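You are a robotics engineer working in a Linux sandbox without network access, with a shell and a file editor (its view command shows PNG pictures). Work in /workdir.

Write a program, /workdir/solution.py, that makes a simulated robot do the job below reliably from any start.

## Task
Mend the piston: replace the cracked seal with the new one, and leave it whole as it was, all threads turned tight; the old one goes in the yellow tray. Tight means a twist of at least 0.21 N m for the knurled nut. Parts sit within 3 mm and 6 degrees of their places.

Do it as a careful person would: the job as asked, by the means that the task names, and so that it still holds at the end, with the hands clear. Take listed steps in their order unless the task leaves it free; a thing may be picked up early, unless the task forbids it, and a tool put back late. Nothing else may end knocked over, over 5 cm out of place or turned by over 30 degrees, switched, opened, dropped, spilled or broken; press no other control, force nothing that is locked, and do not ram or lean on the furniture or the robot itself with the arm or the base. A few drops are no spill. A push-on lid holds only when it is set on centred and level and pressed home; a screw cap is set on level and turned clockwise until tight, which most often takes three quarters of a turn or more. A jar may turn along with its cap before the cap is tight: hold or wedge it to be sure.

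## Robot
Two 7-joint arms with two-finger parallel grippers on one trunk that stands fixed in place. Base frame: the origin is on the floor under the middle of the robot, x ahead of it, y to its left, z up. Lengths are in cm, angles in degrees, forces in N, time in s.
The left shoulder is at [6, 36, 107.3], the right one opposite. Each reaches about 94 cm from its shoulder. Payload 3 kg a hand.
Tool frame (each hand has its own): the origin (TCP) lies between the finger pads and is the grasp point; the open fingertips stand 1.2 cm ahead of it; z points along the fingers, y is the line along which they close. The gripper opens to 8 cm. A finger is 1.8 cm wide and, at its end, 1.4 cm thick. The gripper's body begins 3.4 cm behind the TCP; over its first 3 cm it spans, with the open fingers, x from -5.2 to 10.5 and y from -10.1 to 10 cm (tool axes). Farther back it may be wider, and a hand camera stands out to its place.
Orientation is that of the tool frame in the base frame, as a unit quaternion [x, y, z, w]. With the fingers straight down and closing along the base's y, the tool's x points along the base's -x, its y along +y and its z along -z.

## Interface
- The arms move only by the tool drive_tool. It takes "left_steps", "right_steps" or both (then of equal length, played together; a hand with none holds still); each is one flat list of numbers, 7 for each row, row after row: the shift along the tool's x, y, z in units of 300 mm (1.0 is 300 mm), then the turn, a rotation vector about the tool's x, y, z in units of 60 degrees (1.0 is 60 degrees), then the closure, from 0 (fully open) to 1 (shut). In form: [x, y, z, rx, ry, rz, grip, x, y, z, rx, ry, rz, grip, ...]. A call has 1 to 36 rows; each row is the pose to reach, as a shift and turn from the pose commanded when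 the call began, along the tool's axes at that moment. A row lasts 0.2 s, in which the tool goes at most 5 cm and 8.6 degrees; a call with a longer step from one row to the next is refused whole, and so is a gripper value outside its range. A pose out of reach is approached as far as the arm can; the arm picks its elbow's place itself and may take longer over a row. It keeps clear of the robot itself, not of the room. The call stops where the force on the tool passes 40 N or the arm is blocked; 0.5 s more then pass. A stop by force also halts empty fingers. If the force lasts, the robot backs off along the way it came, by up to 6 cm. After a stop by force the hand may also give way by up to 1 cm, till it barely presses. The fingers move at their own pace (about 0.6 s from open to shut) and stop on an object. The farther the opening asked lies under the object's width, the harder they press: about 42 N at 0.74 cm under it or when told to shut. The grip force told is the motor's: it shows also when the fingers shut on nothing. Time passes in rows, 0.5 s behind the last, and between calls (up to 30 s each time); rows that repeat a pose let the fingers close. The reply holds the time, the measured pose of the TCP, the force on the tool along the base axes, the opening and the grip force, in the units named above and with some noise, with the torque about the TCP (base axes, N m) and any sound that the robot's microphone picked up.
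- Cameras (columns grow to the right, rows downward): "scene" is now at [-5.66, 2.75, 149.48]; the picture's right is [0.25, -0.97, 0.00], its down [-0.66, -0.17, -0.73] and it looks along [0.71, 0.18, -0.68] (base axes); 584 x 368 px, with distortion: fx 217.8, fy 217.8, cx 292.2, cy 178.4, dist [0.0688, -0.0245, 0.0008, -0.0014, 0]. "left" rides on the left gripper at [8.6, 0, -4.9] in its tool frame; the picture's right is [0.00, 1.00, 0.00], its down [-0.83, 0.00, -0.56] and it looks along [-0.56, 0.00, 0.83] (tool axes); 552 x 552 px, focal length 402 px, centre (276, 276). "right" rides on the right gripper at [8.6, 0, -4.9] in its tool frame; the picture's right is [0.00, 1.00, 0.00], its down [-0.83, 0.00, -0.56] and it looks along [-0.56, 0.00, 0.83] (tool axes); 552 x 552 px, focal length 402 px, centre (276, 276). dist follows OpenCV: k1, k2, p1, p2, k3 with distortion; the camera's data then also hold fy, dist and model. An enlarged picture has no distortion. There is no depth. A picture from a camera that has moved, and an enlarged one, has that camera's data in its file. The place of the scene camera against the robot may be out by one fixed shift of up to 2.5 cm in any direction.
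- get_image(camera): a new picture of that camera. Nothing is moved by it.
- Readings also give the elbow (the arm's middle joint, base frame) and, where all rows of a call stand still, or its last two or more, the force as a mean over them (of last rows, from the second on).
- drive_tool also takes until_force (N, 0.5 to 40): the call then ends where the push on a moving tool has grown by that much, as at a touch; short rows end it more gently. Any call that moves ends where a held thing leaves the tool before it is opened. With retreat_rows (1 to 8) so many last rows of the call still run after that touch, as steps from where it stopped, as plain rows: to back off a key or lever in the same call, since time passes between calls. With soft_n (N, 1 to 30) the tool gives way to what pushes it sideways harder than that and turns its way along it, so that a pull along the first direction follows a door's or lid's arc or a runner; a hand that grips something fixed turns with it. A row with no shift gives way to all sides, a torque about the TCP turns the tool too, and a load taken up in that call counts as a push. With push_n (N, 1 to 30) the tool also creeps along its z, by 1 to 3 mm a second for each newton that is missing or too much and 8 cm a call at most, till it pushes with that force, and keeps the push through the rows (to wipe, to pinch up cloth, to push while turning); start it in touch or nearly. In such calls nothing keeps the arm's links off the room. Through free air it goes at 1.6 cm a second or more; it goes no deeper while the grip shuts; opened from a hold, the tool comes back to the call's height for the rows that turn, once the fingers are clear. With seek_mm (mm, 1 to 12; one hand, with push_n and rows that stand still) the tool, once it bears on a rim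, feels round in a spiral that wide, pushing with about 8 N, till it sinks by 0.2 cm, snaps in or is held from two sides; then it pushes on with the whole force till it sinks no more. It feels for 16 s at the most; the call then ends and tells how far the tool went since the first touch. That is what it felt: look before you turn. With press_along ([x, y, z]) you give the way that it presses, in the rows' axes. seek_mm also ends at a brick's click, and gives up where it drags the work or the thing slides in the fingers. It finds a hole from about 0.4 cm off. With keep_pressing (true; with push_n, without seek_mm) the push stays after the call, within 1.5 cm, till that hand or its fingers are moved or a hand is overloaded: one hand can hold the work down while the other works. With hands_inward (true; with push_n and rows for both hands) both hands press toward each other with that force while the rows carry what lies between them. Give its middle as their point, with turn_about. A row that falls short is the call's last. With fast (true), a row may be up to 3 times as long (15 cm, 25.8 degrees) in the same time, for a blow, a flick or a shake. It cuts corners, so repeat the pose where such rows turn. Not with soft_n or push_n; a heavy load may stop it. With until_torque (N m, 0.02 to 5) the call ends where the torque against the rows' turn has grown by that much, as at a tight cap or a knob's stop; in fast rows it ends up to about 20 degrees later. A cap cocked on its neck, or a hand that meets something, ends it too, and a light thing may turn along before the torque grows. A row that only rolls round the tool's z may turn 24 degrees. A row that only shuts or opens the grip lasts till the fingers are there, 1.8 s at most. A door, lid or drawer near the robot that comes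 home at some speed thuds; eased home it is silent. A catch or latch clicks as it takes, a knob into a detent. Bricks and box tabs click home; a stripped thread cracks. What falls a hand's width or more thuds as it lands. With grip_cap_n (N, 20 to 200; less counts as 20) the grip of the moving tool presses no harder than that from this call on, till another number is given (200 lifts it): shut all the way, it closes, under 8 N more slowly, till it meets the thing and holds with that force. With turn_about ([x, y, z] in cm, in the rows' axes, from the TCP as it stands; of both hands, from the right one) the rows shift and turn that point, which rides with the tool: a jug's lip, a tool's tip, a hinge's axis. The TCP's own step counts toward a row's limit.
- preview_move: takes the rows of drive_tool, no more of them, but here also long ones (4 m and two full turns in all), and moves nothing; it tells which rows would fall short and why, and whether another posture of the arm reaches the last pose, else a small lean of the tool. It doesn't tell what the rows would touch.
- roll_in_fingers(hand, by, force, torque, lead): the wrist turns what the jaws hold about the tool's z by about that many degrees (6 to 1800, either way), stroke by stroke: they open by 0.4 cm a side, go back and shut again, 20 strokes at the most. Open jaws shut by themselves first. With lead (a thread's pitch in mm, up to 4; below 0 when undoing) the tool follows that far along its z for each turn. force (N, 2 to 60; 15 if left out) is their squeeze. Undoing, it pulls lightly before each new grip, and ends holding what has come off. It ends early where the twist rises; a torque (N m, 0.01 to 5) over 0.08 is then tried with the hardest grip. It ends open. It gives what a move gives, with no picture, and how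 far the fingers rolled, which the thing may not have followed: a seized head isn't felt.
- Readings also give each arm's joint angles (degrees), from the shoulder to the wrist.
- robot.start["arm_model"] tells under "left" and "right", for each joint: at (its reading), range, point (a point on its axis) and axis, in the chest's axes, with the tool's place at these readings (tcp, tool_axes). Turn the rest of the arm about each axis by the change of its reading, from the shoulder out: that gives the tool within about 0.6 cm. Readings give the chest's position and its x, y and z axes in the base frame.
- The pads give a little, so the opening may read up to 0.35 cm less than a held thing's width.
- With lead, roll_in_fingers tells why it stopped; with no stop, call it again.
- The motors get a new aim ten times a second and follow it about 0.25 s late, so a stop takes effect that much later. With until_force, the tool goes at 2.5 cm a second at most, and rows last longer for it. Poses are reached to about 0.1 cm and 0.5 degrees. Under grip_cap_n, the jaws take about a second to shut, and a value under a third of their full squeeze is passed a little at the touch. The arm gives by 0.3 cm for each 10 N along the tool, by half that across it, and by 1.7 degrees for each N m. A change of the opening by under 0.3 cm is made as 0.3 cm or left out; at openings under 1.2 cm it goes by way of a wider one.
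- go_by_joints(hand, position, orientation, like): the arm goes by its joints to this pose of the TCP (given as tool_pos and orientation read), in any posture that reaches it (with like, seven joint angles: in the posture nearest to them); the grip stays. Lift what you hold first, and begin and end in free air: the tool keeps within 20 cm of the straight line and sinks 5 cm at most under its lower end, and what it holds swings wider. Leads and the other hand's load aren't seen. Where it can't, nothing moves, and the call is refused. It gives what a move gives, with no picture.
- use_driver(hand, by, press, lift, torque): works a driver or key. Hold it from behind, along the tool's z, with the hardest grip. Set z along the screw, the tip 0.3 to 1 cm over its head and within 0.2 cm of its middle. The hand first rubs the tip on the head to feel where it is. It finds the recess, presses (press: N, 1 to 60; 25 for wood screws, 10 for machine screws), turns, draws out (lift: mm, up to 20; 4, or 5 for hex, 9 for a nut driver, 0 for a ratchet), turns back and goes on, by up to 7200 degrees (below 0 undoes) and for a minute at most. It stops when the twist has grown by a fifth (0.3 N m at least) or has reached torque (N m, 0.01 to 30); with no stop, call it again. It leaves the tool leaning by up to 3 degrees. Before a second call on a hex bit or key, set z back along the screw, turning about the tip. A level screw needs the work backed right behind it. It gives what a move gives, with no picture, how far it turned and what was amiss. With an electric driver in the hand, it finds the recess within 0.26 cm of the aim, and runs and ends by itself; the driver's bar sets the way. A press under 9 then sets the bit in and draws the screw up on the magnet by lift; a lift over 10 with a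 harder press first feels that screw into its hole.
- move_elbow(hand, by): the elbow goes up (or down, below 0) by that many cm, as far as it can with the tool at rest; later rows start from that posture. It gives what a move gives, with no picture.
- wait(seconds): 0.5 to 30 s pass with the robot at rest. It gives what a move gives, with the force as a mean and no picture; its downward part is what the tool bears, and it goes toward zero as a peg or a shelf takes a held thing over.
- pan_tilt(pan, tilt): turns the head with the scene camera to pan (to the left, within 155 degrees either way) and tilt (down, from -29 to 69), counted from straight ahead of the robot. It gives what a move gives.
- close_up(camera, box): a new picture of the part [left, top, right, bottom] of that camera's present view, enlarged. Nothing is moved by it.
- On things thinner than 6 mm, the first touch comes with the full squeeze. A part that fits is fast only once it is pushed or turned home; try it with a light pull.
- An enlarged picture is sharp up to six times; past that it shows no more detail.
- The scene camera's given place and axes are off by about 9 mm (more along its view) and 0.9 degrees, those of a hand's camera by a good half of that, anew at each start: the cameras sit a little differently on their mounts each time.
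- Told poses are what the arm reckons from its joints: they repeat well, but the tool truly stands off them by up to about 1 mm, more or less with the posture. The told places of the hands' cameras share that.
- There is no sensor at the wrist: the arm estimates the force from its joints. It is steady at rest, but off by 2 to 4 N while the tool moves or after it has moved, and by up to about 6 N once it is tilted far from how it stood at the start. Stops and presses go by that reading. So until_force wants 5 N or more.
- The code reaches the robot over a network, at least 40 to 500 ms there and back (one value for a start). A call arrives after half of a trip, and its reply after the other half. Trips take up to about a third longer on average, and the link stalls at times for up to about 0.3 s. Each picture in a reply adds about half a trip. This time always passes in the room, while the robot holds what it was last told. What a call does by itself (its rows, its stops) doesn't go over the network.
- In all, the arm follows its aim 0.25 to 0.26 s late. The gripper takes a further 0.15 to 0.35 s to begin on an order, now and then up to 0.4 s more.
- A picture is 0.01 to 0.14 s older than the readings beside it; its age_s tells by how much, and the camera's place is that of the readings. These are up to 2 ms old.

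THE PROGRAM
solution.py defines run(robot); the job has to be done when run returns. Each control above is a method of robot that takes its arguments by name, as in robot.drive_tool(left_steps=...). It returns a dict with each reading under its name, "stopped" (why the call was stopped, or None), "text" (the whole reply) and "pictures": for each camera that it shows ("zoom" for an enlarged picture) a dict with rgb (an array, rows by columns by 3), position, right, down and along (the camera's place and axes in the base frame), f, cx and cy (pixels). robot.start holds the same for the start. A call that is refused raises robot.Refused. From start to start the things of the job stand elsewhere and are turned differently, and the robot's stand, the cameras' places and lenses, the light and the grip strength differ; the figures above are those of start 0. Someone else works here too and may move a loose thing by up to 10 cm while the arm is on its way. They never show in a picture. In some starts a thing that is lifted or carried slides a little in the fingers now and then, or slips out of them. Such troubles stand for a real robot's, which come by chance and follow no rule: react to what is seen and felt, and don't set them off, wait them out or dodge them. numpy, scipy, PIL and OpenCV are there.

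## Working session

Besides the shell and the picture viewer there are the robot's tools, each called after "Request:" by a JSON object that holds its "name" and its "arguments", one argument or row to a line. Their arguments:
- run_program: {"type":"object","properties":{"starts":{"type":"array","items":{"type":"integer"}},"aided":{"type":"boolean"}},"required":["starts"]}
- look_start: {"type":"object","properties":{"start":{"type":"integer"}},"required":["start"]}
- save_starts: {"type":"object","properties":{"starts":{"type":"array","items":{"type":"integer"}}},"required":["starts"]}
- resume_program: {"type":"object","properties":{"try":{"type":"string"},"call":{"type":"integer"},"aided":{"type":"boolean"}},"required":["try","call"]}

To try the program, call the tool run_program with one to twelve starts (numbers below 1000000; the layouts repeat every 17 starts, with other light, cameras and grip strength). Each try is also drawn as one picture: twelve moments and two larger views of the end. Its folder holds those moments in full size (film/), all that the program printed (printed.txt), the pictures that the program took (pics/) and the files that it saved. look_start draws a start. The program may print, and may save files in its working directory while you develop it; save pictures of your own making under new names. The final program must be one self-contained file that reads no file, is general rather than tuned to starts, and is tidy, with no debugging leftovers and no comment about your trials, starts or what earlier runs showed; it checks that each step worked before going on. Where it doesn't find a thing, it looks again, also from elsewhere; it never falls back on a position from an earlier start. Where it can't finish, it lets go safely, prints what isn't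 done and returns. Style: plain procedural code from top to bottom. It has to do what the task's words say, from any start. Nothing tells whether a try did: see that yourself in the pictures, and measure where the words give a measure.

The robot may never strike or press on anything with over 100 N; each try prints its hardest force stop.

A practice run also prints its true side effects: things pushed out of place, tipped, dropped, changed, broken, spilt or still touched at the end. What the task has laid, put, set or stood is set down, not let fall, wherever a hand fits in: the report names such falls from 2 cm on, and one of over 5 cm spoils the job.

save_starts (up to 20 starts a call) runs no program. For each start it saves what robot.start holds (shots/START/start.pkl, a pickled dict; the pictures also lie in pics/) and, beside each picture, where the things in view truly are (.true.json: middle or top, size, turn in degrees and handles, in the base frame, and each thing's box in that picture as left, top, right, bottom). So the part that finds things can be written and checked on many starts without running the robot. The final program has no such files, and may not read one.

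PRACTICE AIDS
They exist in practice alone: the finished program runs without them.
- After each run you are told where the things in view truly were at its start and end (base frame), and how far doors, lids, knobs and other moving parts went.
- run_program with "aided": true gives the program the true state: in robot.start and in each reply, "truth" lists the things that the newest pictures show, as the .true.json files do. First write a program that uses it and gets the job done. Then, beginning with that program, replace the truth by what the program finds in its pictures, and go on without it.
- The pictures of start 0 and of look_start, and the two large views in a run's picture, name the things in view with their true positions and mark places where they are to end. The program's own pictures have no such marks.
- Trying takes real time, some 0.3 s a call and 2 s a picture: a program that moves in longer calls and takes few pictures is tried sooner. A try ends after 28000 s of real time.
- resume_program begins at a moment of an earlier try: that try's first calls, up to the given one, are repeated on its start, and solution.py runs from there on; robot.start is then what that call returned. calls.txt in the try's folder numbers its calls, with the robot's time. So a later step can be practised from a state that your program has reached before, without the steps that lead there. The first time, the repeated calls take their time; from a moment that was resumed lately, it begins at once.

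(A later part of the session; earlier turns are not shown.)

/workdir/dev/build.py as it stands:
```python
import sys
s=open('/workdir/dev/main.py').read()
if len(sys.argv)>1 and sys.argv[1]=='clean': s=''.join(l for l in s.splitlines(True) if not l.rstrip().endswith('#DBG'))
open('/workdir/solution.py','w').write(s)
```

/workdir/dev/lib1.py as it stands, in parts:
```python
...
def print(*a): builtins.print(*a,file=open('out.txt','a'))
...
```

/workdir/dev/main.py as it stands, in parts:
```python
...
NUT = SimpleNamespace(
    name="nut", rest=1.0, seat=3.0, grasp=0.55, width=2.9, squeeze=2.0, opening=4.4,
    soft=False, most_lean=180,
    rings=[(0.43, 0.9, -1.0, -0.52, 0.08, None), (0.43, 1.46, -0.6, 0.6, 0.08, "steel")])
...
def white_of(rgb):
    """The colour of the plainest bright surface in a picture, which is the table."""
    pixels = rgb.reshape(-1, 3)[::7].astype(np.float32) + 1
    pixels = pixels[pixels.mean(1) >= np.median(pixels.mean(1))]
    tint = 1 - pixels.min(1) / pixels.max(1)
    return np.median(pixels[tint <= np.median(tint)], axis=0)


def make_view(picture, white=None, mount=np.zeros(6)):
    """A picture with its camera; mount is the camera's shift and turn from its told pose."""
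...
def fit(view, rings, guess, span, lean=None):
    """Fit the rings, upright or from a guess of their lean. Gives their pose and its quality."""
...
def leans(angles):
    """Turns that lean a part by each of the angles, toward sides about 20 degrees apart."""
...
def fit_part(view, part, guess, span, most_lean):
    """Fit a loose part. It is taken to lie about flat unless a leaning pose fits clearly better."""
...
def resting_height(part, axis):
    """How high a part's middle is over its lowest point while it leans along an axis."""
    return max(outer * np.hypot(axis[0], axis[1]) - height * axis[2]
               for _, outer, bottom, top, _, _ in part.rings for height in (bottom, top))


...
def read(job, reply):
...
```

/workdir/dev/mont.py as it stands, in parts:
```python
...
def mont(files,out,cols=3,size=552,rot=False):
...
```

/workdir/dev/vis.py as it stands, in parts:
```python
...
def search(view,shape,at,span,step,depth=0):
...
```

View /workdir/runs/036_start153/film.png

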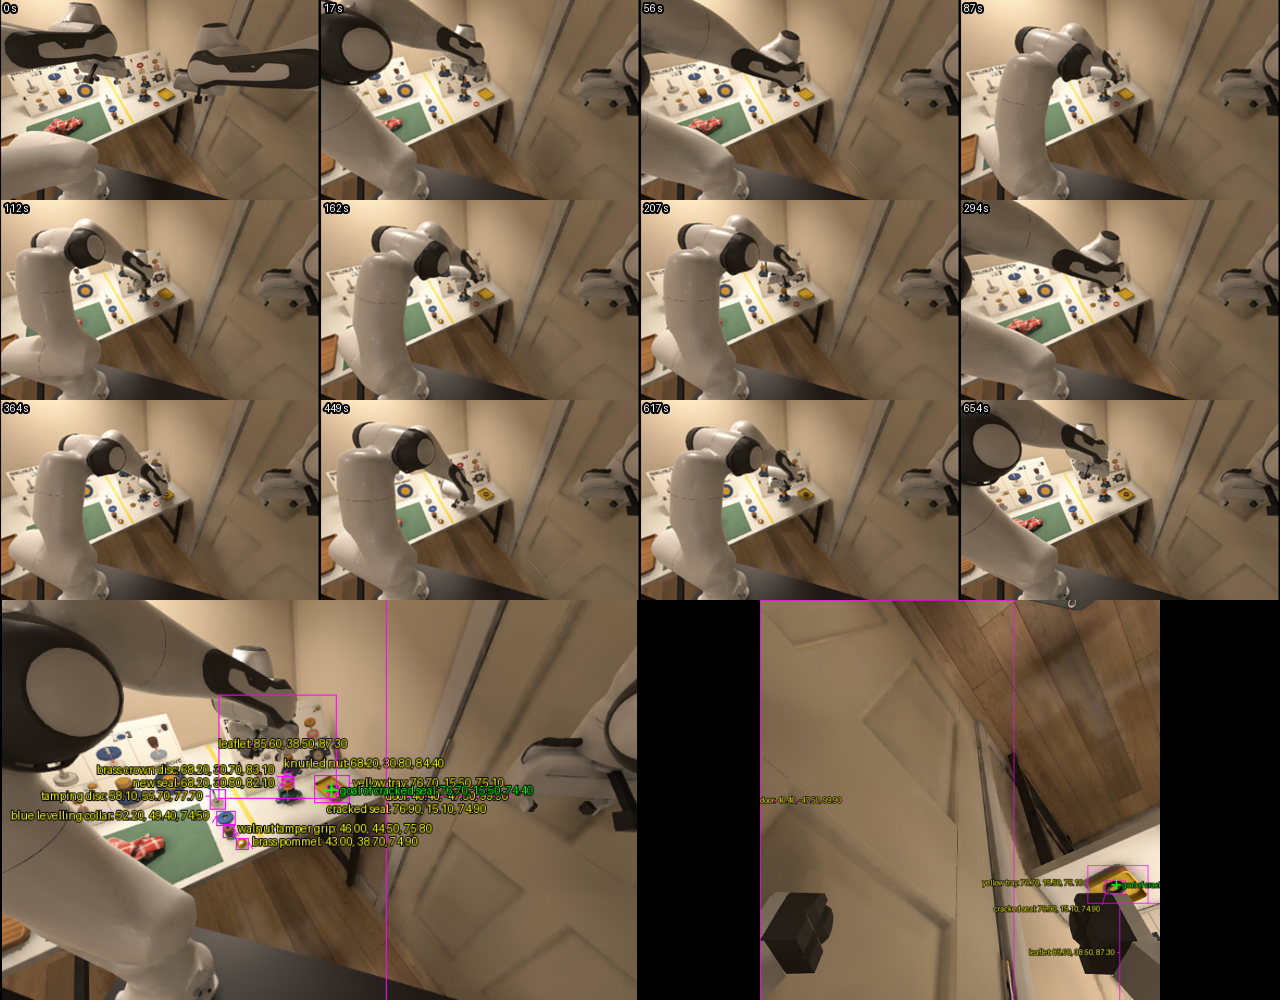

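```bash
cd /workdir && cp solution.py dev/final_036.py && md5sum solution.py && for s in $(seq 151 162); do echo -n "$s: "; awk '{c=$4; k=(c=="get_image")?"G":(c=="close_up")?"z":(c=="wait")?"W":(c=="go_by_joints")?"J":(c=="pan_tilt")?"P":""; printf "%s", k} END{print "", NR}' runs/036_start$s/calls.txt; done; ls runs/036_start153; ls runs/036_start153/pics | head -8; ls runs/036_start153/pics | wc -l
```

```text
23e0a023c32f445f0a2d2f49d5724d12  solution.py
151: GzzzGzzzzzzzzzzGGGGGGGzGzzGzzGGzzGzzzzzzzzzzzWWGGGGGGJzzzzzzzzzzzzzzzzzz 380
152: GzzGzzzzzzzzzzGGGGGGGJzGzzGzzGGzzzzzzzzzzzzzzzzzzzzzzzzzzz 369
153: GzzzGzzzzzzzzzzGGGGGGGJzGzzGzzWWGGGGGGJzGGzzzzzzzzzzzzzzzzzzzzzzzzz 364
154: GzzGzzzzzzzzzzGGGGGGGJzGzzGzzGGzzzzzzzzzzzzzzzzzzzzzzzzzzzz 335
155: GzzzGzJzzzzzzzzzGGGGGGGJzGzzGzzGGzzzzzzzzzzzzzzzzzzzzzzzzz 329
156: GzGzJzzzzzzzzzGGGGGGGJzGzzzzGzGGGGGGJzGGzzzzzzzzzzzzzzzzzzzzzzzzzz 355
157: GzzGzzzzzzzzzzGGGGGGGzGzzGzzGGzzzzzzzzzzzzzzzzzzzzzzzzzz 335
158: GzGzzzzzzzzzzGGGGGGGJzGzzGzzGGzzzzzzzzzzzzzzzzzzzzzzzzz 323
159: GzzzGzzzzzzzzzzGGGGGGGzGzzGzzGGzzzzzzzzzzzzzzzzzzzzzzzzzz 332
160: GzzzzGzzzzzzzzzzGGGGGGGJzGzzGzzGGzzzzzzzzzzzzzzzzzzzzzzzzzz 357
161: GzGzzzzzzzzzzGGGGGGGJzGzzWWzGzGGGGGGJzGGzzzzzzzzzGGGGGGJzzzzzzzzzzzzzzzzz 364
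162: GzzzGzJzzzzzzzzzGGGGGGGJzGzzGzzGGzzzzzzWWGGGGGGzzzzzzzzzzzzzzzzzzzzz 354
calls.txt
film
film.png
pics
printed.txt
solution.py
000_left.json
000_left.png
000_right.json
000_right.png
000_scene.json
000_scene.png
001_scene.json
001_scene.png
132
```

```bash
cd /workdir && cat dev/mont.py; ls runs/036_start156/pics/*.png | xargs -n1 basename | tr '\n' ' '; echo; for s in 151 153 156 161 162; do echo "-- $s"; awk '$4=="get_image"||$4=="close_up"||$4=="wait"{printf "%s:%s:%s ", $1,$2,substr($4,1,1)}' runs/036_start$s/calls.txt; echo; done
```

```text
import sys,cv2,numpy as np,os
def mont(files,out,cols=3,size=552,rot=False):
    ims=[]
    for f in files:
        m=cv2.imread(f) if isinstance(f,str) else f
        if rot: m=m[::-1,::-1].copy()
        s=size/max(m.shape[:2]); m=cv2.resize(m,None,fx=s,fy=s,interpolation=cv2.INTER_AREA if s<1 else cv2.INTER_CUBIC)
        c=np.zeros((size,size,3),np.uint8); c[:m.shape[0],:m.shape[1]]=m[:size,:size]
        if isinstance(f,str):
            parts=f.split('/'); lab=(parts[-3][-12:]+' ' if len(parts)>2 else '')+parts[-1][:-4]
            cv2.putText(c,lab,(4,14),0,0.45,(0,255,0),1)
        ims.append(c)
    while len(ims)%cols: ims.append(np.zeros_like(ims[0]))
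    cv2.imwrite(out,np.vstack([np.hstack(ims[i:i+cols]) for i in range(0,len(ims),cols)]))
if __name__=='__main__':
    out,cols,size=sys.argv[1],int(sys.argv[2]),int(sys.argv[3])
    mont(sys.argv[4:],out,cols,size)
000_left.png 000_right.png 000_scene.png 001_scene.png 002_zoom.png 006_right.png 007_zoom.png 011_zoom.png 014_zoom.png 016_zoom.png 019_zoom.png 021_zoom.png 024_zoom.png 026_zoom.png 029_zoom.png 031_zoom.png 038_right.png 042_right.png 044_right.png 046_right.png 049_right.png 051_right.png 053_right.png 058_zoom.png 136_right.png 145_zoom.png 151_zoom.png 154_zoom.png 156_zoom.png 166_right.png 175_zoom.png 178_right.png 180_right.png 182_right.png 185_right.png 187_right.png 189_right.png 193_zoom.png 204_right.png 212_right.png 216_zoom.png 220_zoom.png 231_zoom.png 240_zoom.png 243_zoom.png 246_zoom.png 256_zoom.png 263_zoom.png 267_zoom.png 270_zoom.png 279_zoom.png 288_zoom.png 295_zoom.png 301_zoom.png 307_zoom.png 314_zoom.png 320_zoom.png 327_zoom.png 333_zoom.png 339_zoom.png 346_zoom.png 352_zoom.png 358_zoom.png 365_zoom.png 371_zoom.png 398_zoom.png 
-- 151
1:0.1:g 2:0.3:c 3:0.8:c 4:1.1:c 7:6.4:g 8:6.8:c 11:10.5:c 13:12.9:c 15:15.0:c 17:18.0:c 19:20.7:c 21:24.4:c 23:28.3:c 25:30.9:c 27:33.4:c 33:40.0:g 36:44.0:g 38:45.4:g 40:46.8:g 42:49.3:g 44:50.7:g 46:52.1:g 49:56.8:c 111:168.2:g 119:182.4:c 123:187.8:c 132:208.4:g 140:222.5:c 142:224.7:c 153:244.0:g 160:257.4:g 164:265.5:c 167:271.9:c 176:290.5:g 184:306.1:c 186:307.8:c 189:314.1:c 200:331.0:c 207:340.0:c 210:343.8:c 213:350.2:c 221:361.5:c 228:370.9:c 231:376.5:c 234:383.4:c 241:394.7:w 242:396.0:w 246:401.0:g 248:402.4:g 250:403.7:g 252:406.1:g 254:407.5:g 256:409.1:g 261:424.6:c 264:439.1:c 271:449.8:c 280:462.6:c 286:471.4:c 292:481.6:c 298:490.8:c 304:500.6:c 310:509.2:c 316:517.9:c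 322:524.7:c 328:534.6:c 334:543.1:c 340:551.8:c 346:560.0:c 352:568.8:c 358:574.2:c 378:591.8:c 
-- 153
1:0.2:g 2:0.9:c 3:1.6:c 4:2.3:c 7:8.4:g 8:9.2:c 11:14.0:c 13:17.0:c 15:19.7:c 17:23.5:c 19:26.9:c 21:31.4:c 23:35.8:c 25:39.2:c 27:42.5:c 33:50.9:g 36:56.0:g 38:58.1:g 40:60.2:g 42:63.4:g 44:65.5:g 46:67.6:g 50:75.2:c 113:210.3:g 121:226.7:c 123:229.9:c 132:251.3:g 140:267.8:c 142:270.8:c 150:286.6:w 151:288.2:w 155:294.8:g 157:296.9:g 159:299.0:g 161:302.1:g 163:304.3:g 165:306.6:g 169:314.4:c 180:338.0:g 187:353.9:g 189:358.8:c 192:366.2:c 203:386.3:c 211:398.7:c 214:404.1:c 217:411.5:c 225:426.5:c 232:438.2:c 234:441.0:c 237:449.2:c 245:464.0:c 254:479.0:c 260:491.1:c 266:503.0:c 273:515.2:c 279:525.3:c 285:536.3:c 291:546.7:c 297:558.0:c 303:568.8:c 309:579.7:c 315:591.1:c 321:600.7:c 327:608.2:c 362:650.2:c 
-- 156
1:0.1:g 2:0.2:c 5:5.4:g 6:5.8:c 10:10.4:c 12:12.5:c 14:14.5:c 16:17.4:c 18:20.0:c 20:23.8:c 22:27.5:c 24:30.2:c 26:32.8:c 32:39.4:g 35:42.5:g 37:43.9:g 39:45.2:g 41:47.5:g 43:48.9:g 45:50.2:g 49:57.3:c 111:168.5:g 119:183.1:c 124:196.1:c 127:199.6:c 129:200.8:c 137:219.2:g 145:233.3:c 148:237.3:g 150:238.8:g 152:240.2:g 154:242.5:g 156:243.8:g 158:245.3:g 162:252.2:c 172:268.5:g 179:281.6:g 183:289.2:c 186:295.8:c 196:310.5:c 205:321.1:c 207:323.6:c 210:330.2:c 219:343.6:c 226:352.4:c 229:361.8:c 232:368.8:c 240:381.1:c 249:393.3:c 255:402.7:c 261:413.1:c 267:421.4:c 273:431.3:c 279:441.9:c 285:450.5:c 291:460.4:c 297:468.6:c 303:477.5:c 309:486.3:c 315:493.5:c 321:502.0:c 327:511.7:c 353:533.9:c 
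-- 161
1:0.1:g 2:0.2:c 5:5.3:g 6:5.6:c 9:9.1:c 11:11.3:c 13:13.2:c 15:16.1:c 17:18.7:c 19:22.4:c 21:26.1:c 23:28.4:c 25:30.9:c 31:37.5:g 34:40.7:g 36:42.0:g 38:43.3:g 40:45.6:g 42:46.9:g 44:48.2:g 48:54.9:c 110:163.3:g 118:177.2:c 122:189.7:c 129:199.8:w 130:201.1:w 133:203.4:c 140:219.2:g 148:232.7:c 151:239.2:g 153:240.5:g 155:241.8:g 157:244.1:g 159:245.4:g 161:246.7:g 165:254.1:c 176:271.6:g 183:285.4:g 187:294.2:c 190:300.6:c 201:316.5:c 210:327.8:c 213:332.1:c 216:338.3:c 224:349.6:c 231:358.3:c 233:360.3:c 236:370.5:g 238:371.8:g 240:373.2:g 242:375.5:g 244:376.8:g 246:378.1:g 250:391.1:c 253:404.8:c 262:417.7:c 272:430.3:c 278:439.4:c 284:449.5:c 290:457.8:c 296:466.6:c 302:474.9:c 308:484.5:c 314:493.3:c 320:502.2:c 326:511.0:c 333:521.1:c 339:528.5:c 345:535.8:c 362:550.9:c 
-- 162
1:0.1:g 2:0.4:c 3:0.8:c 4:1.3:c 7:7.3:g 8:7.7:c 12:13.7:c 14:16.9:c 16:19.2:c 18:22.4:c 20:25.3:c 22:29.4:c 24:33.2:c 26:35.8:c 28:38.4:c 34:45.8:g 37:50.1:g 39:51.7:g 41:53.4:g 43:56.0:g 45:57.6:g 47:59.2:g 51:65.7:c 114:186.3:g 123:202.1:c 125:204.8:c 134:223.8:g 142:238.8:c 144:241.3:c 153:257.1:g 160:272.2:g 164:280.8:c 167:287.7:c 177:304.5:c 184:313.7:c 187:318.2:c 190:325.0:c 198:336.5:w 199:337.9:w 203:343.7:g 205:345.3:g 207:346.9:g 209:349.5:g 211:351.1:g 213:352.7:g 217:362.6:c 220:369.4:c 229:383.0:c 236:392.6:c 239:396.5:c 242:403.4:c 250:416.5:c 259:430.6:c 265:439.9:c 271:448.9:c 277:458.3:c 283:467.4:c 289:476.8:c 295:485.9:c 301:496.9:c 307:506.2:c 313:515.7:c 319:526.3:c 325:534.1:c 331:544.5:c 352:565.7:c 
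```

```bash
cd /workdir && cat > /tmp/ev.py <<'EOF'
import sys,glob,os
sys.path.insert(0,'/workdir/dev')
from mont import mont
def pics(s):
    fs=sorted(glob.glob('/workdir/runs/036_start%d/pics/*.png'%s)); fs=[f for f in fs if not os.path.basename(f).startswith('000')]
    calls=[int(l.split()[0]) for l in open('/workdir/runs/036_start%d/calls.txt'%s) if l.split()[3] in('get_image','close_up')]
    assert len(fs)==len(calls),(len(fs),len(calls))
    return dict(zip(calls,fs))
sel={151:[231,234,246,252,261,264],153:[140,142,155,161,169,187],156:[119,124,127,129,145,162],161:[118,122,133,148,233,250],162:[187,190,198 if 0 else 203,209,217,220]}
fs=[]
for s,cs in sel.items():
    p=pics(s); fs+=[p[c] for c in cs]
mont(fs,'/tmp/ev.png',6,300)
EOF
python /tmp/ev.py
```

```text
(no output)
```

View /tmp/ev.png

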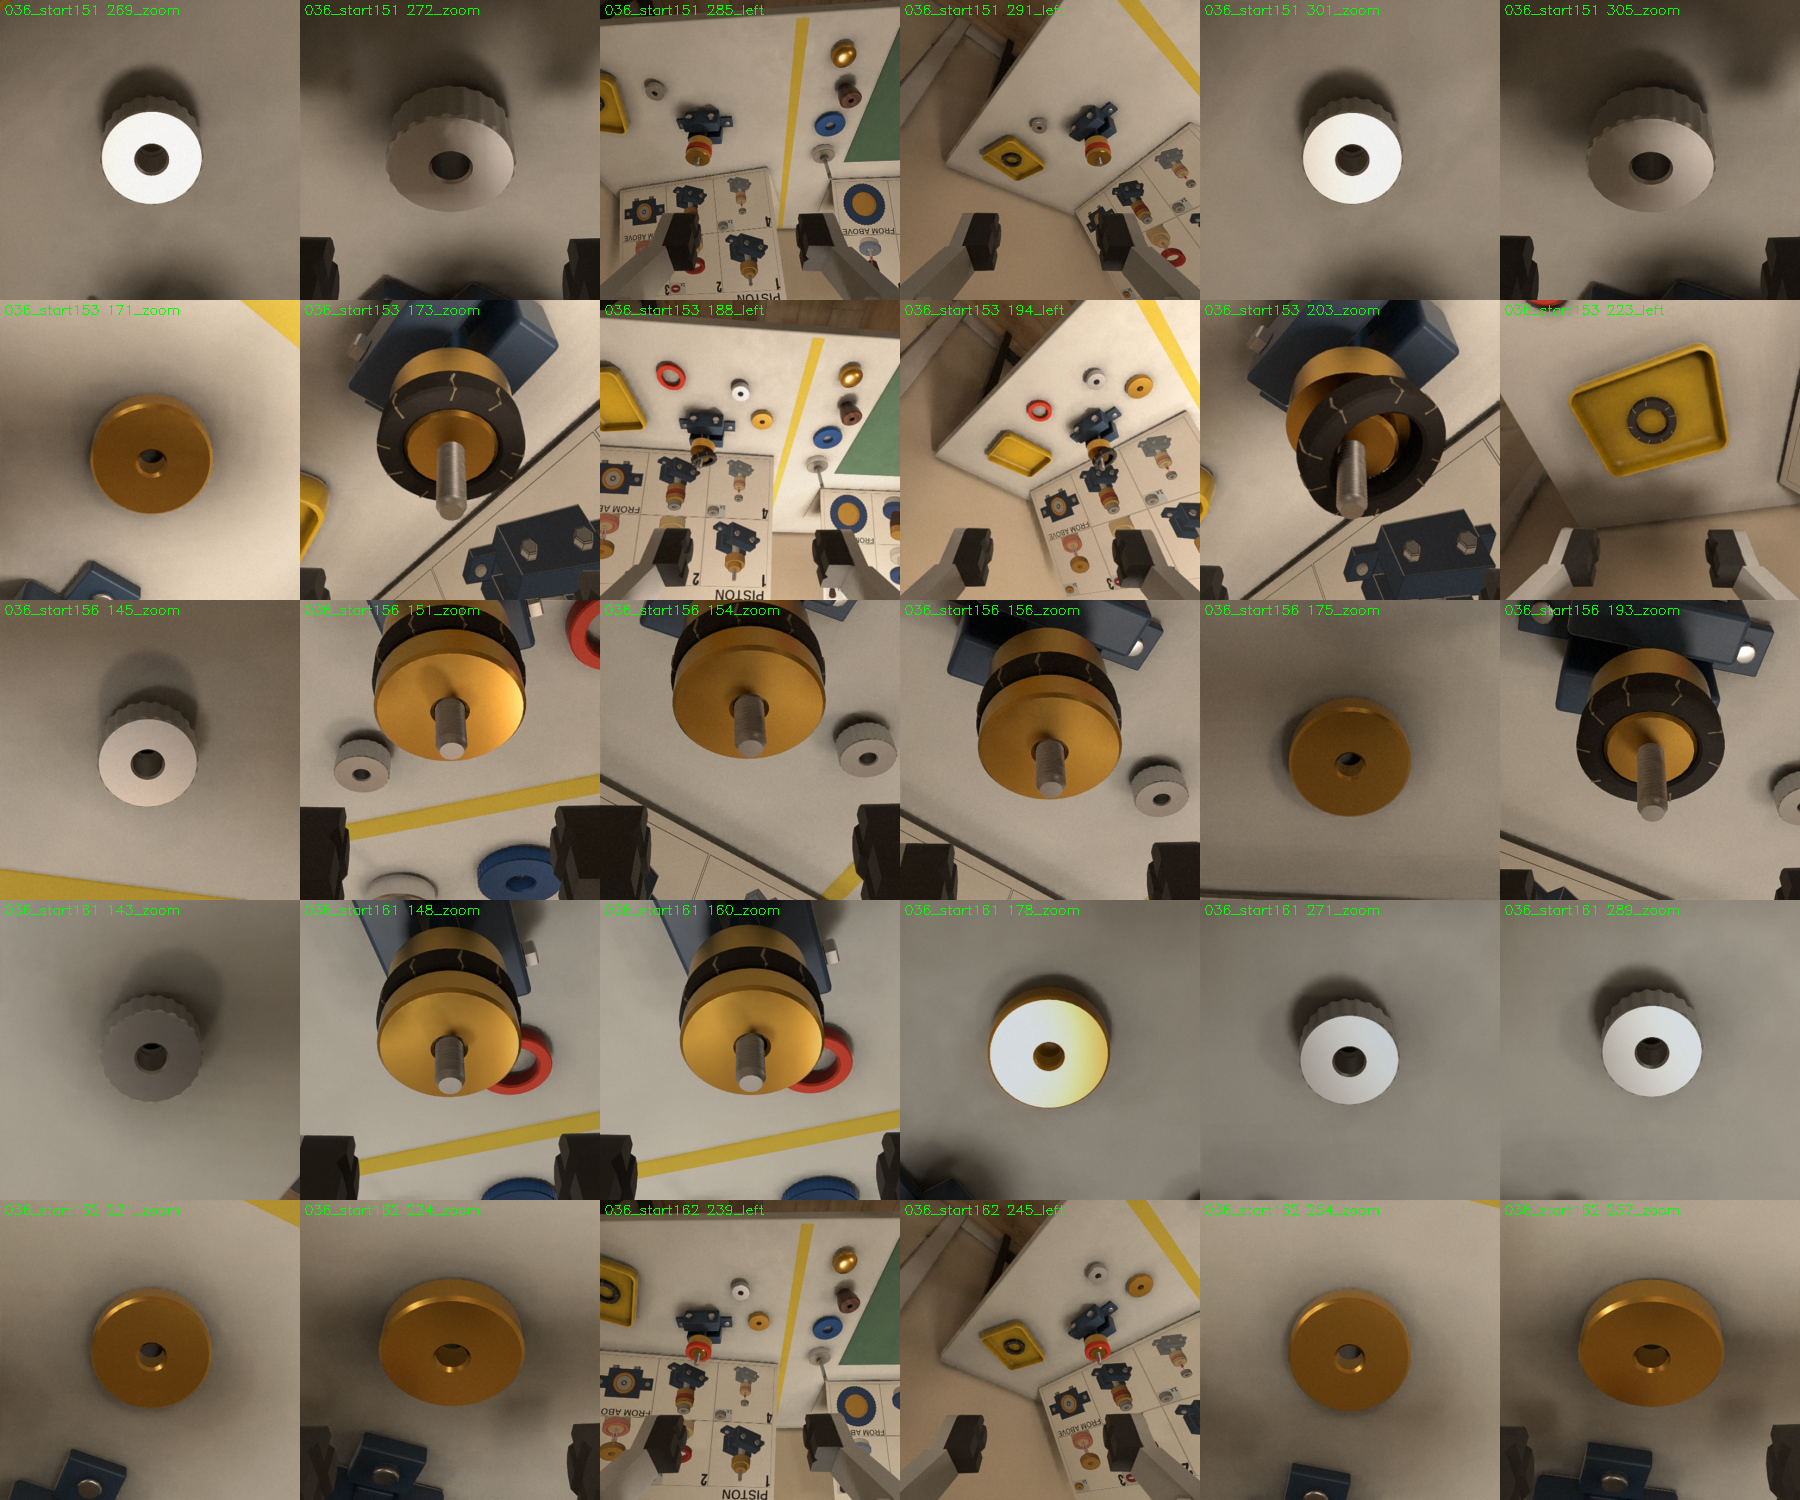

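```bash
cd /workdir && cat runs/036_start156/pics/145_zoom.json; echo; cat > /tmp/rf.py <<'EOF'
import sys,json,glob,os,numpy as np,cv2
sys.path.insert(0,'/workdir/dev')
import final_036 as S
np.set_printoptions(precision=2,suppress=True,linewidth=200)
def load(f):
    d=json.load(open(f[:-4]+'.json')); d=d.get('camera',d)
    d['rgb']=cv2.imread(f)[:,:,::-1].copy(); return d
for s,name,hand in((156,'145_zoom','006_right'),(161,'271_zoom','006_right'),(161,'289_zoom','006_right'),(161,'143_zoom','006_right')):
    r='/workdir/runs/036_start%d/pics/'%s
    first=sorted(f for f in glob.glob(r+'*_right.png') if '000_' not in f)[0]
    white=S.white_of(load(first)['rgb'])
    v=S.make_view(load(r+name+'.png'),white)
    ray=(np.array([v.rgb.shape[1]/2-v.centre[0],v.rgb.shape[0]/2-v.centre[1],v.focal]))@v.axes
    g=v.eye+ray*(75.1-v.eye[2])/ray[2]
    print(s,name,'guess',g,'white',white)
    for lean in (np.eye(3),S.leans([180])[0]):
        f=S.fit(v,S.NUT.rings,g,2.0,lean); print('   ',f.place,round(f.degrees,1),round(f.quality,3))
    f=S.fit_part(v,S.NUT,g,2.0,180); print('  =>',f.place,round(f.degrees,1),round(f.quality,3), 'rest',S.resting_height(S.NUT,f.axis))
EOF
python /tmp/rf.py
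```

```text
{"position": [79.06, -19.51, 93.15], "right": [-0.9864, -0.164, -0.0021], "down": [-0.1369, 0.8161, 0.5615], "along": [-0.0903, 0.5542, -0.8274], "f": 1275.7, "cx": 247.4, "cy": 444.1, "age_s": 0.043}
156 145_zoom guess [ 77.17 -10.64  75.1 ] white [170. 156. 138.]
    [ 77.16 -10.2   74.58] 0.8 0.405
    [ 77.18 -10.29  74.72] 178.2 0.349
  => [77.07 -9.71 74.11] 28.0 0.497 rest 1.3052536090150788
161 271_zoom guess [ 59.06 -16.62  75.1 ] white [158. 150. 137.]
    [ 59.04 -16.65  75.3 ] 0.6 0.548
    [ 59.07 -16.65  75.24] 178.9 0.366
  => [ 59.04 -16.65  75.3 ] 0.6 0.548 rest 1.0101020730909924
161 289_zoom guess [ 59.34 -16.71  75.1 ] white [158. 150. 137.]
    [ 59.04 -16.67  75.33] 0.5 0.558
    [ 59.06 -16.67  75.29] 179.1 0.363
  => [ 59.04 -16.67  75.33] 0.5 0.558 rest 1.008327290203345
161 143_zoom guess [ 59.24 -17.19  75.1 ] white [158. 150. 137.]
    [ 59.26 -17.32  75.32] 0.6 0.474
    [ 59.25 -17.32  75.33] 174.6 0.309
  => [ 59.26 -17.32  75.32] 0.6 0.474 rest 1.0090109709707051
```

```bash
cd /workdir && python dev/build.py
```

```text
(no output)
```

Request:
{"name": "run_program", "arguments": {
  "starts": [161],
  "aided": true
}}

```text
start 161: the program ran to its end; ended at 583 s after 383 calls; force stops 0; side effects: none; picture: runs/037_start161/film.png
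truly, at the start (base frame, cm): new seal middle [69.2, -11.6, 74.5], turned 179.0 degrees; brass crown disc middle [70.0, -21.5, 83.1], turned -90.0 degrees; knurled nut middle [70.0, -21.5, 84.4], turned -90.0 degrees; cracked seal middle [70.0, -21.5, 82.1], turned -90.0 degrees; tray top [76.7, -36.9, 74.4], turned -113.0 degrees; brass pommel middle [57.8, 2.0, 74.9], turned -90.0 degrees; walnut tamper grip middle [64.0, 4.0, 75.8], turned -90.0 degrees; blue levelling collar middle [71.8, 3.0, 74.5], turned -90.0 degrees
truly, at the end (base frame, cm): new seal middle [70.0, -21.5, 82.1], turned 180.0 degrees; brass crown disc middle [70.1, -21.5, 83.1], turned -144.0 degrees; knurled nut middle [70.0, -21.5, 84.4], turned -134.0 degrees; cracked seal middle [76.7, -36.9, 74.9], turned -90.0 degrees; tray top [76.6, -36.8, 74.4], turned -113.0 degrees; yellow tray middle [76.6, -36.8, 75.1], turned -113.0 degrees; brass pommel middle [57.8, 2.0, 74.9], turned -90.0 degrees; walnut tamper grip middle [64.0, 4.0, 75.8], turned -90.0 degrees; blue levelling collar middle [71.8, 3.0, 74.5], turned -90.0 degrees; tamping disc middle [80.5, 3.3, 77.7], turned -90.0 degrees
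Done: the piston has its new seal and is tight; the old seal is in the tray.
```

```bash
cd /workdir && awk '/== take off the crown/{f=1} f' runs/037_start161/out.txt | grep -v " screw " | cut -c1-210 | head -80
```

```text
 179.9 == take off the crown disc
 189.1   fit 12 crown disc [ 69.88 -21.52  83.11] off [-0.   -0.05 -0.43] lean 0.179 q 0.739 
 196.3 gripped crown disc [ 69.87 -21.57  84.03] 4.07 29.9 
 198.9 drawn off crown disc [ 69.86 -21.4   88.17] 4.07 29.7 {'bra': ([69.9, -21.4, 87.2], -90.0, 0)}
 198.9 spot 118 (np.float64(3.8), array([ 59.38, -24.47,  73.94]), 29, np.float64(1.99))
 208.4 free True tilt -0.265 for -0.265
 217.7     @ [ 59.33 -24.46  75.43] F [1.6, 0.2, 0.0] Tz -0.02 w 4.07 30.0 ['stopped in row 6 (right hand): the force on the tool changed by as much as was asked'] {'bra': ([59.4, -24.4, 74.5], -122.0, 0)}
 217.7 set down crown disc [ 59.33 -24.46  75.43] 0.049 
 221.8   fit 13 crown disc [ 59.29 -24.41  74.73] off [-0.1   0.06  0.29] lean 0.755 q 0.397 
 221.8 == lay the old seal in the tray
 221.8 tray [ 76.63 -36.97  74.34] 155 0.921 
 226.4   fit 14 old seal [ 69.9  -21.46  82.06] off [ 0.01  0.01 -0.48] lean 0.271 q 0.529 
 226.4 tray plan [ 76.63 -36.97  74.34] 155 room 1.917 (26, 0)
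 234.3 gripped old seal [ 69.89 -21.48  82.31] 4.3 35.2 
 236.3     @ [ 69.87 -21.47  86.18] F [2.0, -0.6, -0.9] Tz -0.17 w 3.45 4.0 ['stopped in row 9 (right hand): the held thing left the tool'] {'cra': ([69.9, -21.4, 85.9], -90.0, 0)}
 237.9 drawn off old seal [ 69.86 -21.43  88.16] 3.45 4.6 {'cra': ([69.9, -21.4, 87.8], -90.0, 0)}
 237.9 tray plan [ 76.63 -36.97  74.34] 155 room 1.917 (26, 0)
 241.2 tray seen [ 76.63 -36.97  74.34] 155 0.891 {'cra': ([76.7, -37.0, 87.8], -90.0, 0)}
 251.2     @ [ 76.68 -36.98  75.54] F [2.0, -0.5, -0.3] Tz -0.03 w 3.45 4.5 ['stopped in row 10 (right hand): the force on the tool changed by as much as was asked'] {'cra': ([76.7, -36.9, 75.2], -90.0, 0)}
 251.2 set down old seal [ 76.68 -36.98  75.54] -0.152 
 254.3 in tray [ 76.63 -36.72  74.34] 0.825 [ 76.88 -36.72  74.84] 0.571 -4.644 {'cra': ([76.7, -36.9, 74.9], -90.0, 0), 'tra': ([76.6, -36.8, 74.4], -113.0, None)}
 254.3 == fit the new seal
 254.3 find new seal [ 69.13 -11.72  74.44] 0.768 
 254.3 plan new seal [ 69.13 -11.72  74.44] [0. 0. 1.] room 1.867 (-92, 0)
 263.2   fit 15 new seal [ 69.05 -11.65  74.67] off [-0.09  0.07  0.22] lean 0.266 q 0.543 
 269.4   fit 16 new seal [ 69.05 -11.62  74.47] off [ 0.    0.03 -0.2 ] lean 0.16 q 0.566 
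 276.4 gripped new seal [ 69.07 -11.59  75.37] 3.61 2.9 {'new': ([69.1, -11.7, 74.5], 180.0, 0)}
 285.2   fit 17 new seal [ 69.86 -21.5   83.95] off [-0.04  0.05 -0.06] lean 0.156 q 0.549 {'new': ([70.0, -21.6, 84.1], 180.0, 0)}
 289.8 slid new seal [ 69.97 -21.46  82.96] -0.047 {'new': ([70.0, -21.5, 82.1], 180.0, 0)}
 295.6   fit 18 new seal [ 69.93 -21.52  82.07] off [ 0.05 -0.05 -0.48] lean 0.274 q 0.575 
 295.6 == refit the crown disc
 295.6 plan crown disc [ 59.29 -24.41  74.73] [0. 0. 1.] room 3.048 (-1, 0)
 299.8   fit 19 crown disc [ 59.26 -24.39  74.72] off [-0.03  0.02 -0.01] lean 0.479 q 0.545 
 306.0   fit 20 crown disc [ 59.25 -24.4   74.46] off [-0.01 -0.   -0.26] lean 0.108 q 0.725 
 313.0 gripped crown disc [ 59.22 -24.39  75.34] 4.03 30.7 {'bra': ([59.4, -24.3, 74.5], -122.0, 0)}
 314.3     @ [ 59.18 -24.42  81.89] F [2.1, 0.3, -1.0] Tz -0.1 w 3.16 0.0 ['stopped in row 4 (right hand): the held thing left the tool'] {'bra': ([59.4, -24.4, 74.5], -125.0, 0)}
 318.4 NOT HELD crown disc 3.16 0.1
 334.0 squared 16.3 [12.8, 25.1, 0.0, 101.3, 0.3, 53.5, -0.4] [0.01 0.   0.06]
 334.0 survey [ 69.88 -21.47  81.54] 1987 288 
 334.0 find crown disc [ 59.38 -24.22  74.44] 0.684 
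 334.0 plan crown disc [ 59.38 -24.22  74.44] [0. 0. 1.] room 2.997 (-1, 0)
 339.2   fit 21 crown disc [ 59.28 -24.35  74.76] off [-0.11 -0.13  0.32] lean 0.551 q 0.529 
 345.4   fit 22 crown disc [ 59.25 -24.37  74.49] off [-0.02 -0.01 -0.26] lean 0.147 q 0.726 
 354.3 gripped crown disc [ 59.28 -24.36  75.35] 3.98 28.7 {'bra': ([59.4, -24.3, 74.5], -126.0, 0)}
 355.9     @ [ 59.29 -24.34  85.67] F [0.7, 0.6, -0.9] Tz -0.23 w 3.16 0.0 ['stopped in row 6 (right hand): the held thing left the tool'] {'bra': ([59.4, -23.6, 74.5], -144.0, 0)}
 359.6 NOT HELD crown disc 3.16 0.0
 374.8 squared 11.8 [11.5, 25.2, 1.4, 101.3, -0.7, 53.6, 0.0] [-0.03  0.01 -0.05]
 374.8 survey [ 69.88 -21.47  81.54] 2111 295 
 374.8 find crown disc [ 59.38 -23.47  74.44] 0.675 
 374.8 plan crown disc [ 59.38 -23.47  74.44] [0. 0. 1.] room 2.4 (0, 0)
 379.8   fit 23 crown disc [ 59.29 -23.62  74.71] off [-0.1  -0.15  0.27] lean 0.482 q 0.498 
 388.6   fit 24 crown disc [ 59.28 -23.59  74.46] off [-0.01  0.03 -0.25] lean 0.151 q 0.722 
 395.2 gripped crown disc [ 59.31 -23.59  75.35] 4.06 30.9 
 399.7   fit 25 crown disc [ 69.88 -21.46  87.12] off [-0.03 -0.   -0.09] lean 0.116 q 0.752 {'bra': ([70.0, -21.5, 87.3], -144.0, 0)}
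 404.9 slid crown disc [ 69.95 -21.5   83.94] -0.084 {'bra': ([70.1, -21.5, 83.1], -144.0, 0)}
 408.9   fit 26 crown disc [ 69.9  -21.48  83.06] off [ 0.02 -0.01 -0.48] lean 0.094 q 0.722 
 408.9 == refit and tighten the nut
 408.9 plan nut [ 65.35 -30.31  74.73] [0. 0. 1.] room 1.558 (52, 0)
 413.1   fit 27 nut [ 65.4  -30.31  74.73] off [0.05 0.   0.  ] lean 0.788 q 0.467 
 426.8   fit 28 nut [ 65.31 -30.5   74.92] off [-0.09 -0.19  0.19] lean 0.845 q 0.671 
 433.9 gripped nut [ 65.34 -30.47  75.49] 2.91 33.7 {'knu': ([65.4, -30.5, 74.8], -105.0, 0)}
 438.3   fit 29 nut [ 69.81 -21.52  87.49] off [-0.01  0.04 -0.06] lean 0.216 q 0.658 {'knu': ([69.9, -21.5, 87.5], -105.0, 0)}
 442.6     @ [ 69.98 -21.46  85.83] F [-0.4, 0.5, -1.3] Tz -0.19 w 2.9 33.1 ['stopped in row 7 (right hand): the force on the tool changed by as much as was asked'] {'knu': ([70.0, -21.5, 85.1], -105.0, 0)}
 442.6 slid nut [ 69.98 -21.46  85.83] -0.143 
 451.6   fit 30 nut [ 69.91 -21.47  85.13] off [-0.03 -0.02 -0.07] lean 0.061 q 0.737 {'knu': ([70.0, -21.5, 85.1], 101.0, 0)}
 461.2   fit 31 nut [ 69.89 -21.47  85.07] off [-0.02  0.   -0.05] lean 0.156 q 0.716 
 470.8   fit 32 nut [ 69.88 -21.46  84.99] off [-0.    0.01 -0.08] lean 0.15 q 0.725 
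 479.1   fit 33 nut [ 69.9  -21.46  84.96] off [ 0.02  0.   -0.03] lean 0.093 q 0.72 
 487.7   fit 34 nut [ 69.87 -21.45  84.84] off [-0.03  0.01 -0.12] lean 0.499 q 0.695 
 496.4   fit 35 nut [ 69.92 -21.45  84.79] off [ 0.05 -0.   -0.06] lean 0.212 q 0.733 
 504.6   fit 36 nut [ 69.9  -21.47  84.73] off [-0.02 -0.02 -0.05] lean 0.276 q 0.723 
 513.8   fit 37 nut [ 69.92 -21.46  84.66] off [ 0.02  0.01 -0.07] lean 0.314 q 0.705 
 523.2   fit 38 nut [ 69.91 -21.47  84.57] off [-0.01 -0.   -0.09] lean 0.335 q 0.711 
 532.0   fit 39 nut [ 69.89 -21.46  84.51] off [-0.02  0.01 -0.06] lean 0.392 q 0.709 
 541.2   fit 40 nut [ 69.91 -21.44  84.44] off [ 0.01  0.01 -0.07] lean 0.502 q 0.708 
 551.8   fit 41 nut [ 69.88 -21.44  84.42] off [-0.03  0.   -0.02] lean 0.491 q 0.701 
 561.5   fit 42 nut [ 69.88 -21.45  84.44] off [ 0.01 -0.01  0.03] lean 0.452 q 0.709 
 576.0 tighten 0.44 -0.218 [0.23 0.27 0.03 0.19 0.29 0.33 0.53 0.61] {'knu': ([70.0, -21.5, 84.4], -134.0, 0)}
 579.3   fit 43 nut [ 69.89 -21.47  84.52] off [ 0.01 -0.   -0.52] lean 0.238 q 0.695 
 582.6 END 
```

```bash
cd /workdir && sed -n '228,254p' runs/036_start161/calls.txt; cat > /tmp/rf2.py <<'EOF'
exec(open('/tmp/rf.py').read().split('for s,name')[0])
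r='/workdir/runs/036_start161/pics/'
first=sorted(f for f in glob.glob(r+'*_right.png') if '000_' not in f)[0]
white=S.white_of(load(first)['rgb'])
rng=np.random.default_rng(0)
for name in ('271_zoom',):
  v=S.make_view(load(r+name+'.png'),white)
  for k in range(12):
    g=np.array([59.04,-16.65,75.2])+rng.normal(0,[.1,.1,.25])
    a=S.fit(v,S.NUT.rings,g,2.0,np.eye(3)); b=S.fit(v,S.NUT.rings,g,2.0,S.leans([180])[0])
    print(g,a.place,round(a.degrees,1),round(a.quality,3),'|',b.place,round(b.degrees,1),round(b.quality,3))
EOF
python /tmp/rf2.py
```

```text
228 355.9 s drive_tool
229 357.3 s drive_tool
230 358.2 s drive_tool
231 358.3 s close_up
232 360.2 s drive_tool
233 360.3 s close_up
234 369.1 s drive_tool
235 370.4 s drive_tool
236 370.5 s get_image
237 371.7 s drive_tool
238 371.8 s get_image
239 373.0 s drive_tool
240 373.2 s get_image
241 375.4 s drive_tool
242 375.5 s get_image
243 376.7 s drive_tool
244 376.8 s get_image
245 378.0 s drive_tool
246 378.1 s get_image
247 380.9 s drive_tool
248 382.0 s go_by_joints
249 391.0 s drive_tool
250 391.1 s close_up
251 402.9 s drive_tool
252 404.7 s drive_tool
253 404.8 s close_up
254 406.6 s drive_tool
[ 59.05 -16.66  75.36] [ 59.2  -16.64  75.02] 1.0 0.401 | [ 59.07 -16.65  75.25] 178.9 0.366
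[ 59.05 -16.7   75.29] [ 59.04 -16.65  75.3 ] 0.7 0.545 | [ 59.07 -16.65  75.25] 178.9 0.359
[ 59.17 -16.56  75.02] [ 59.2  -16.64  75.01] 1.0 0.402 | [ 59.07 -16.65  75.25] 178.9 0.362
[ 58.91 -16.71  75.21] [ 59.2  -16.64  75.02] 1.0 0.402 | [ 59.07 -16.65  75.24] 178.9 0.365
[ 58.81 -16.67  74.89] [ 59.2  -16.64  75.01] 1.0 0.402 | [ 59.07 -16.65  75.25] 178.9 0.36
[ 58.97 -16.7   75.12] [ 59.2  -16.64  75.01] 1.0 0.406 | [ 59.07 -16.65  75.25] 178.9 0.364
[ 59.08 -16.55  75.17] [ 59.04 -16.65  75.3 ] 0.7 0.549 | [ 59.07 -16.65  75.26] 178.9 0.361
[ 59.18 -16.72  75.29] [ 59.04 -16.65  75.31] 0.6 0.551 | [ 59.07 -16.65  75.25] 178.9 0.365
[ 59.13 -16.64  75.01] [ 59.2  -16.64  75.02] 1.0 0.401 | [ 59.07 -16.65  75.24] 178.9 0.366
[ 58.95 -16.7   75.26] [ 59.04 -16.65  75.31] 0.6 0.55 | [ 59.07 -16.65  75.25] 178.9 0.365
[ 58.94 -16.67  75.16] [ 59.04 -16.65  75.31] 0.6 0.555 | [ 59.07 -16.65  75.25] 178.9 0.364
[ 59.09 -16.63  75.29] [ 59.2  -16.64  75.02] 1.0 0.402 | [ 59.07 -16.65  75.25] 178.9 0.363
```

```bash
cd /workdir && cat > /tmp/far.py <<'EOF'
import glob,re
for d in sorted(glob.glob('/workdir/runs/0[23][0-9]_start*/out.txt')):
    L=open(d).read().split('\n')
    if not any('find the piston' in l for l in L): continue
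    out=[]
    for i,l in enumerate(L):
        m=re.search(r'fit (\d+) nut \[(.*?)\] off \[(.*?)\] lean (\S+) q (\S+)',l)
        if m:
            z=float(m.group(2).split()[2])
            prev=' '.join(L[max(0,i-2):i])
            if z<80 and ('set down nut' in L[i-1] or 'plan nut' in L[i-1]):
                out.append('%.2f/%d/%.1f'%(float(m.group(5)),float(m.group(4)),z))
    print(d.split('/')[-2],' '.join(out))
EOF
python /tmp/far.py
```

```text
022_start117 
022_start118 
022_start119 
022_start120 
022_start121 
022_start122 
022_start123 
022_start124 0.61/1/74.1
022_start125 
022_start126 
022_start127 0.59/1/74.2
022_start128 
024_start110 0.53/1/75.1 0.56/1/75.1
024_start122 0.58/1/75.2 0.56/1/75.0
024_start125 0.61/1/75.2 0.59/1/75.1
024_start16 0.57/1/75.3 0.53/1/75.2
031_start129 0.45/0/74.8
031_start130 0.59/0/75.2 0.59/0/75.3 0.55/1/75.2
031_start131 0.57/179/74.6 0.60/179/74.6 0.29/1/74.5 0.32/58/72.8 0.12/1/77.8 0.12/0/75.4 0.58/178/74.6 0.70/90/75.6 0.45/93/74.6 0.53/7/78.7 0.25/2/76.7 0.10/2/77.1 0.12/3/72.9 0.44/83/76.3 0.56/0/75.2 0.49/0/74.8
031_start132 
031_start133 0.44/0/75.0 0.52/26/74.6
031_start134 0.45/1/74.9 0.49/25/74.5
031_start135 0.57/0/75.2 0.57/0/75.3
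031_start136 0.61/0/75.2 0.60/0/75.3 0.62/0/75.3 0.63/0/75.3 0.59/0/75.2
031_start137 0.63/0/75.2 0.58/1/75.0 0.63/0/75.0 0.65/0/75.2
031_start138 0.55/1/75.2 0.54/0/75.1 0.55/1/75.1 0.60/1/75.1 0.59/1/75.2
034_start139 0.60/0/75.2 0.50/27/74.5 0.54/1/75.0
034_start140 0.48/26/74.5 0.54/0/75.2
034_start141 0.47/25/74.5 0.49/25/74.5 0.33/46/77.5 0.46/41/75.8 0.44/0/74.9
034_start142 0.51/24/74.5 0.57/0/75.3
034_start143 0.47/0/75.0 0.48/0/75.0 0.57/0/75.3
034_start144 0.53/0/75.2 0.52/1/75.1
034_start145 0.51/0/75.3 0.53/0/75.2
034_start146 0.58/0/75.2 0.51/26/74.4 0.51/26/74.6
034_start147 0.52/0/75.3 0.60/0/75.3
034_start148 0.56/0/75.3 0.53/0/75.3
034_start149 0.64/0/75.2 0.61/0/75.3
034_start150 0.62/178/74.7 0.60/178/74.7 0.57/178/74.7 0.63/0/75.3
037_start161 0.46/0/74.7 0.47/0/74.7
```

```bash
cd /workdir && cat > /tmp/collect.py <<'EOF'
# far looks at the upright nut on the table, from saved pictures
exec(open('/tmp/rf.py').read().split('for s,name')[0])
import pickle
out=[]
for r in sorted(glob.glob('/workdir/runs/03[467]_start*/pics/')):
    hands=sorted(f for f in glob.glob(r+'*_right.png')+glob.glob(r+'*_left.png') if '/000_' not in f)
    white=S.white_of(load(hands[0])['rgb'])
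    for f in sorted(glob.glob(r+'*_zoom.png')):
        d=json.load(open(f[:-4]+'.json'))
        if not 91<d['position'][2]<96 or int(os.path.basename(f)[:3])<100: continue
        v=S.make_view(load(f),white)
        ray=(np.array([v.rgb.shape[1]/2-v.centre[0],v.rgb.shape[0]/2-v.centre[1],v.focal]))@v.axes
        g=v.eye+ray*(75.1-v.eye[2])/ray[2]
        side=v.rgb.shape[0]*np.linalg.norm(g-v.eye)/v.focal
        if abs(side-2.2*(1.45+2.6))>0.45: continue
        out.append((f,white,g))
pickle.dump(out,open('/tmp/farnuts.pkl','wb')); print(len(out))
from mont import mont
mont([o[0] for o in out],'/tmp/ev.png',11,130)
EOF
python /tmp/collect.py
```

```text
50
```

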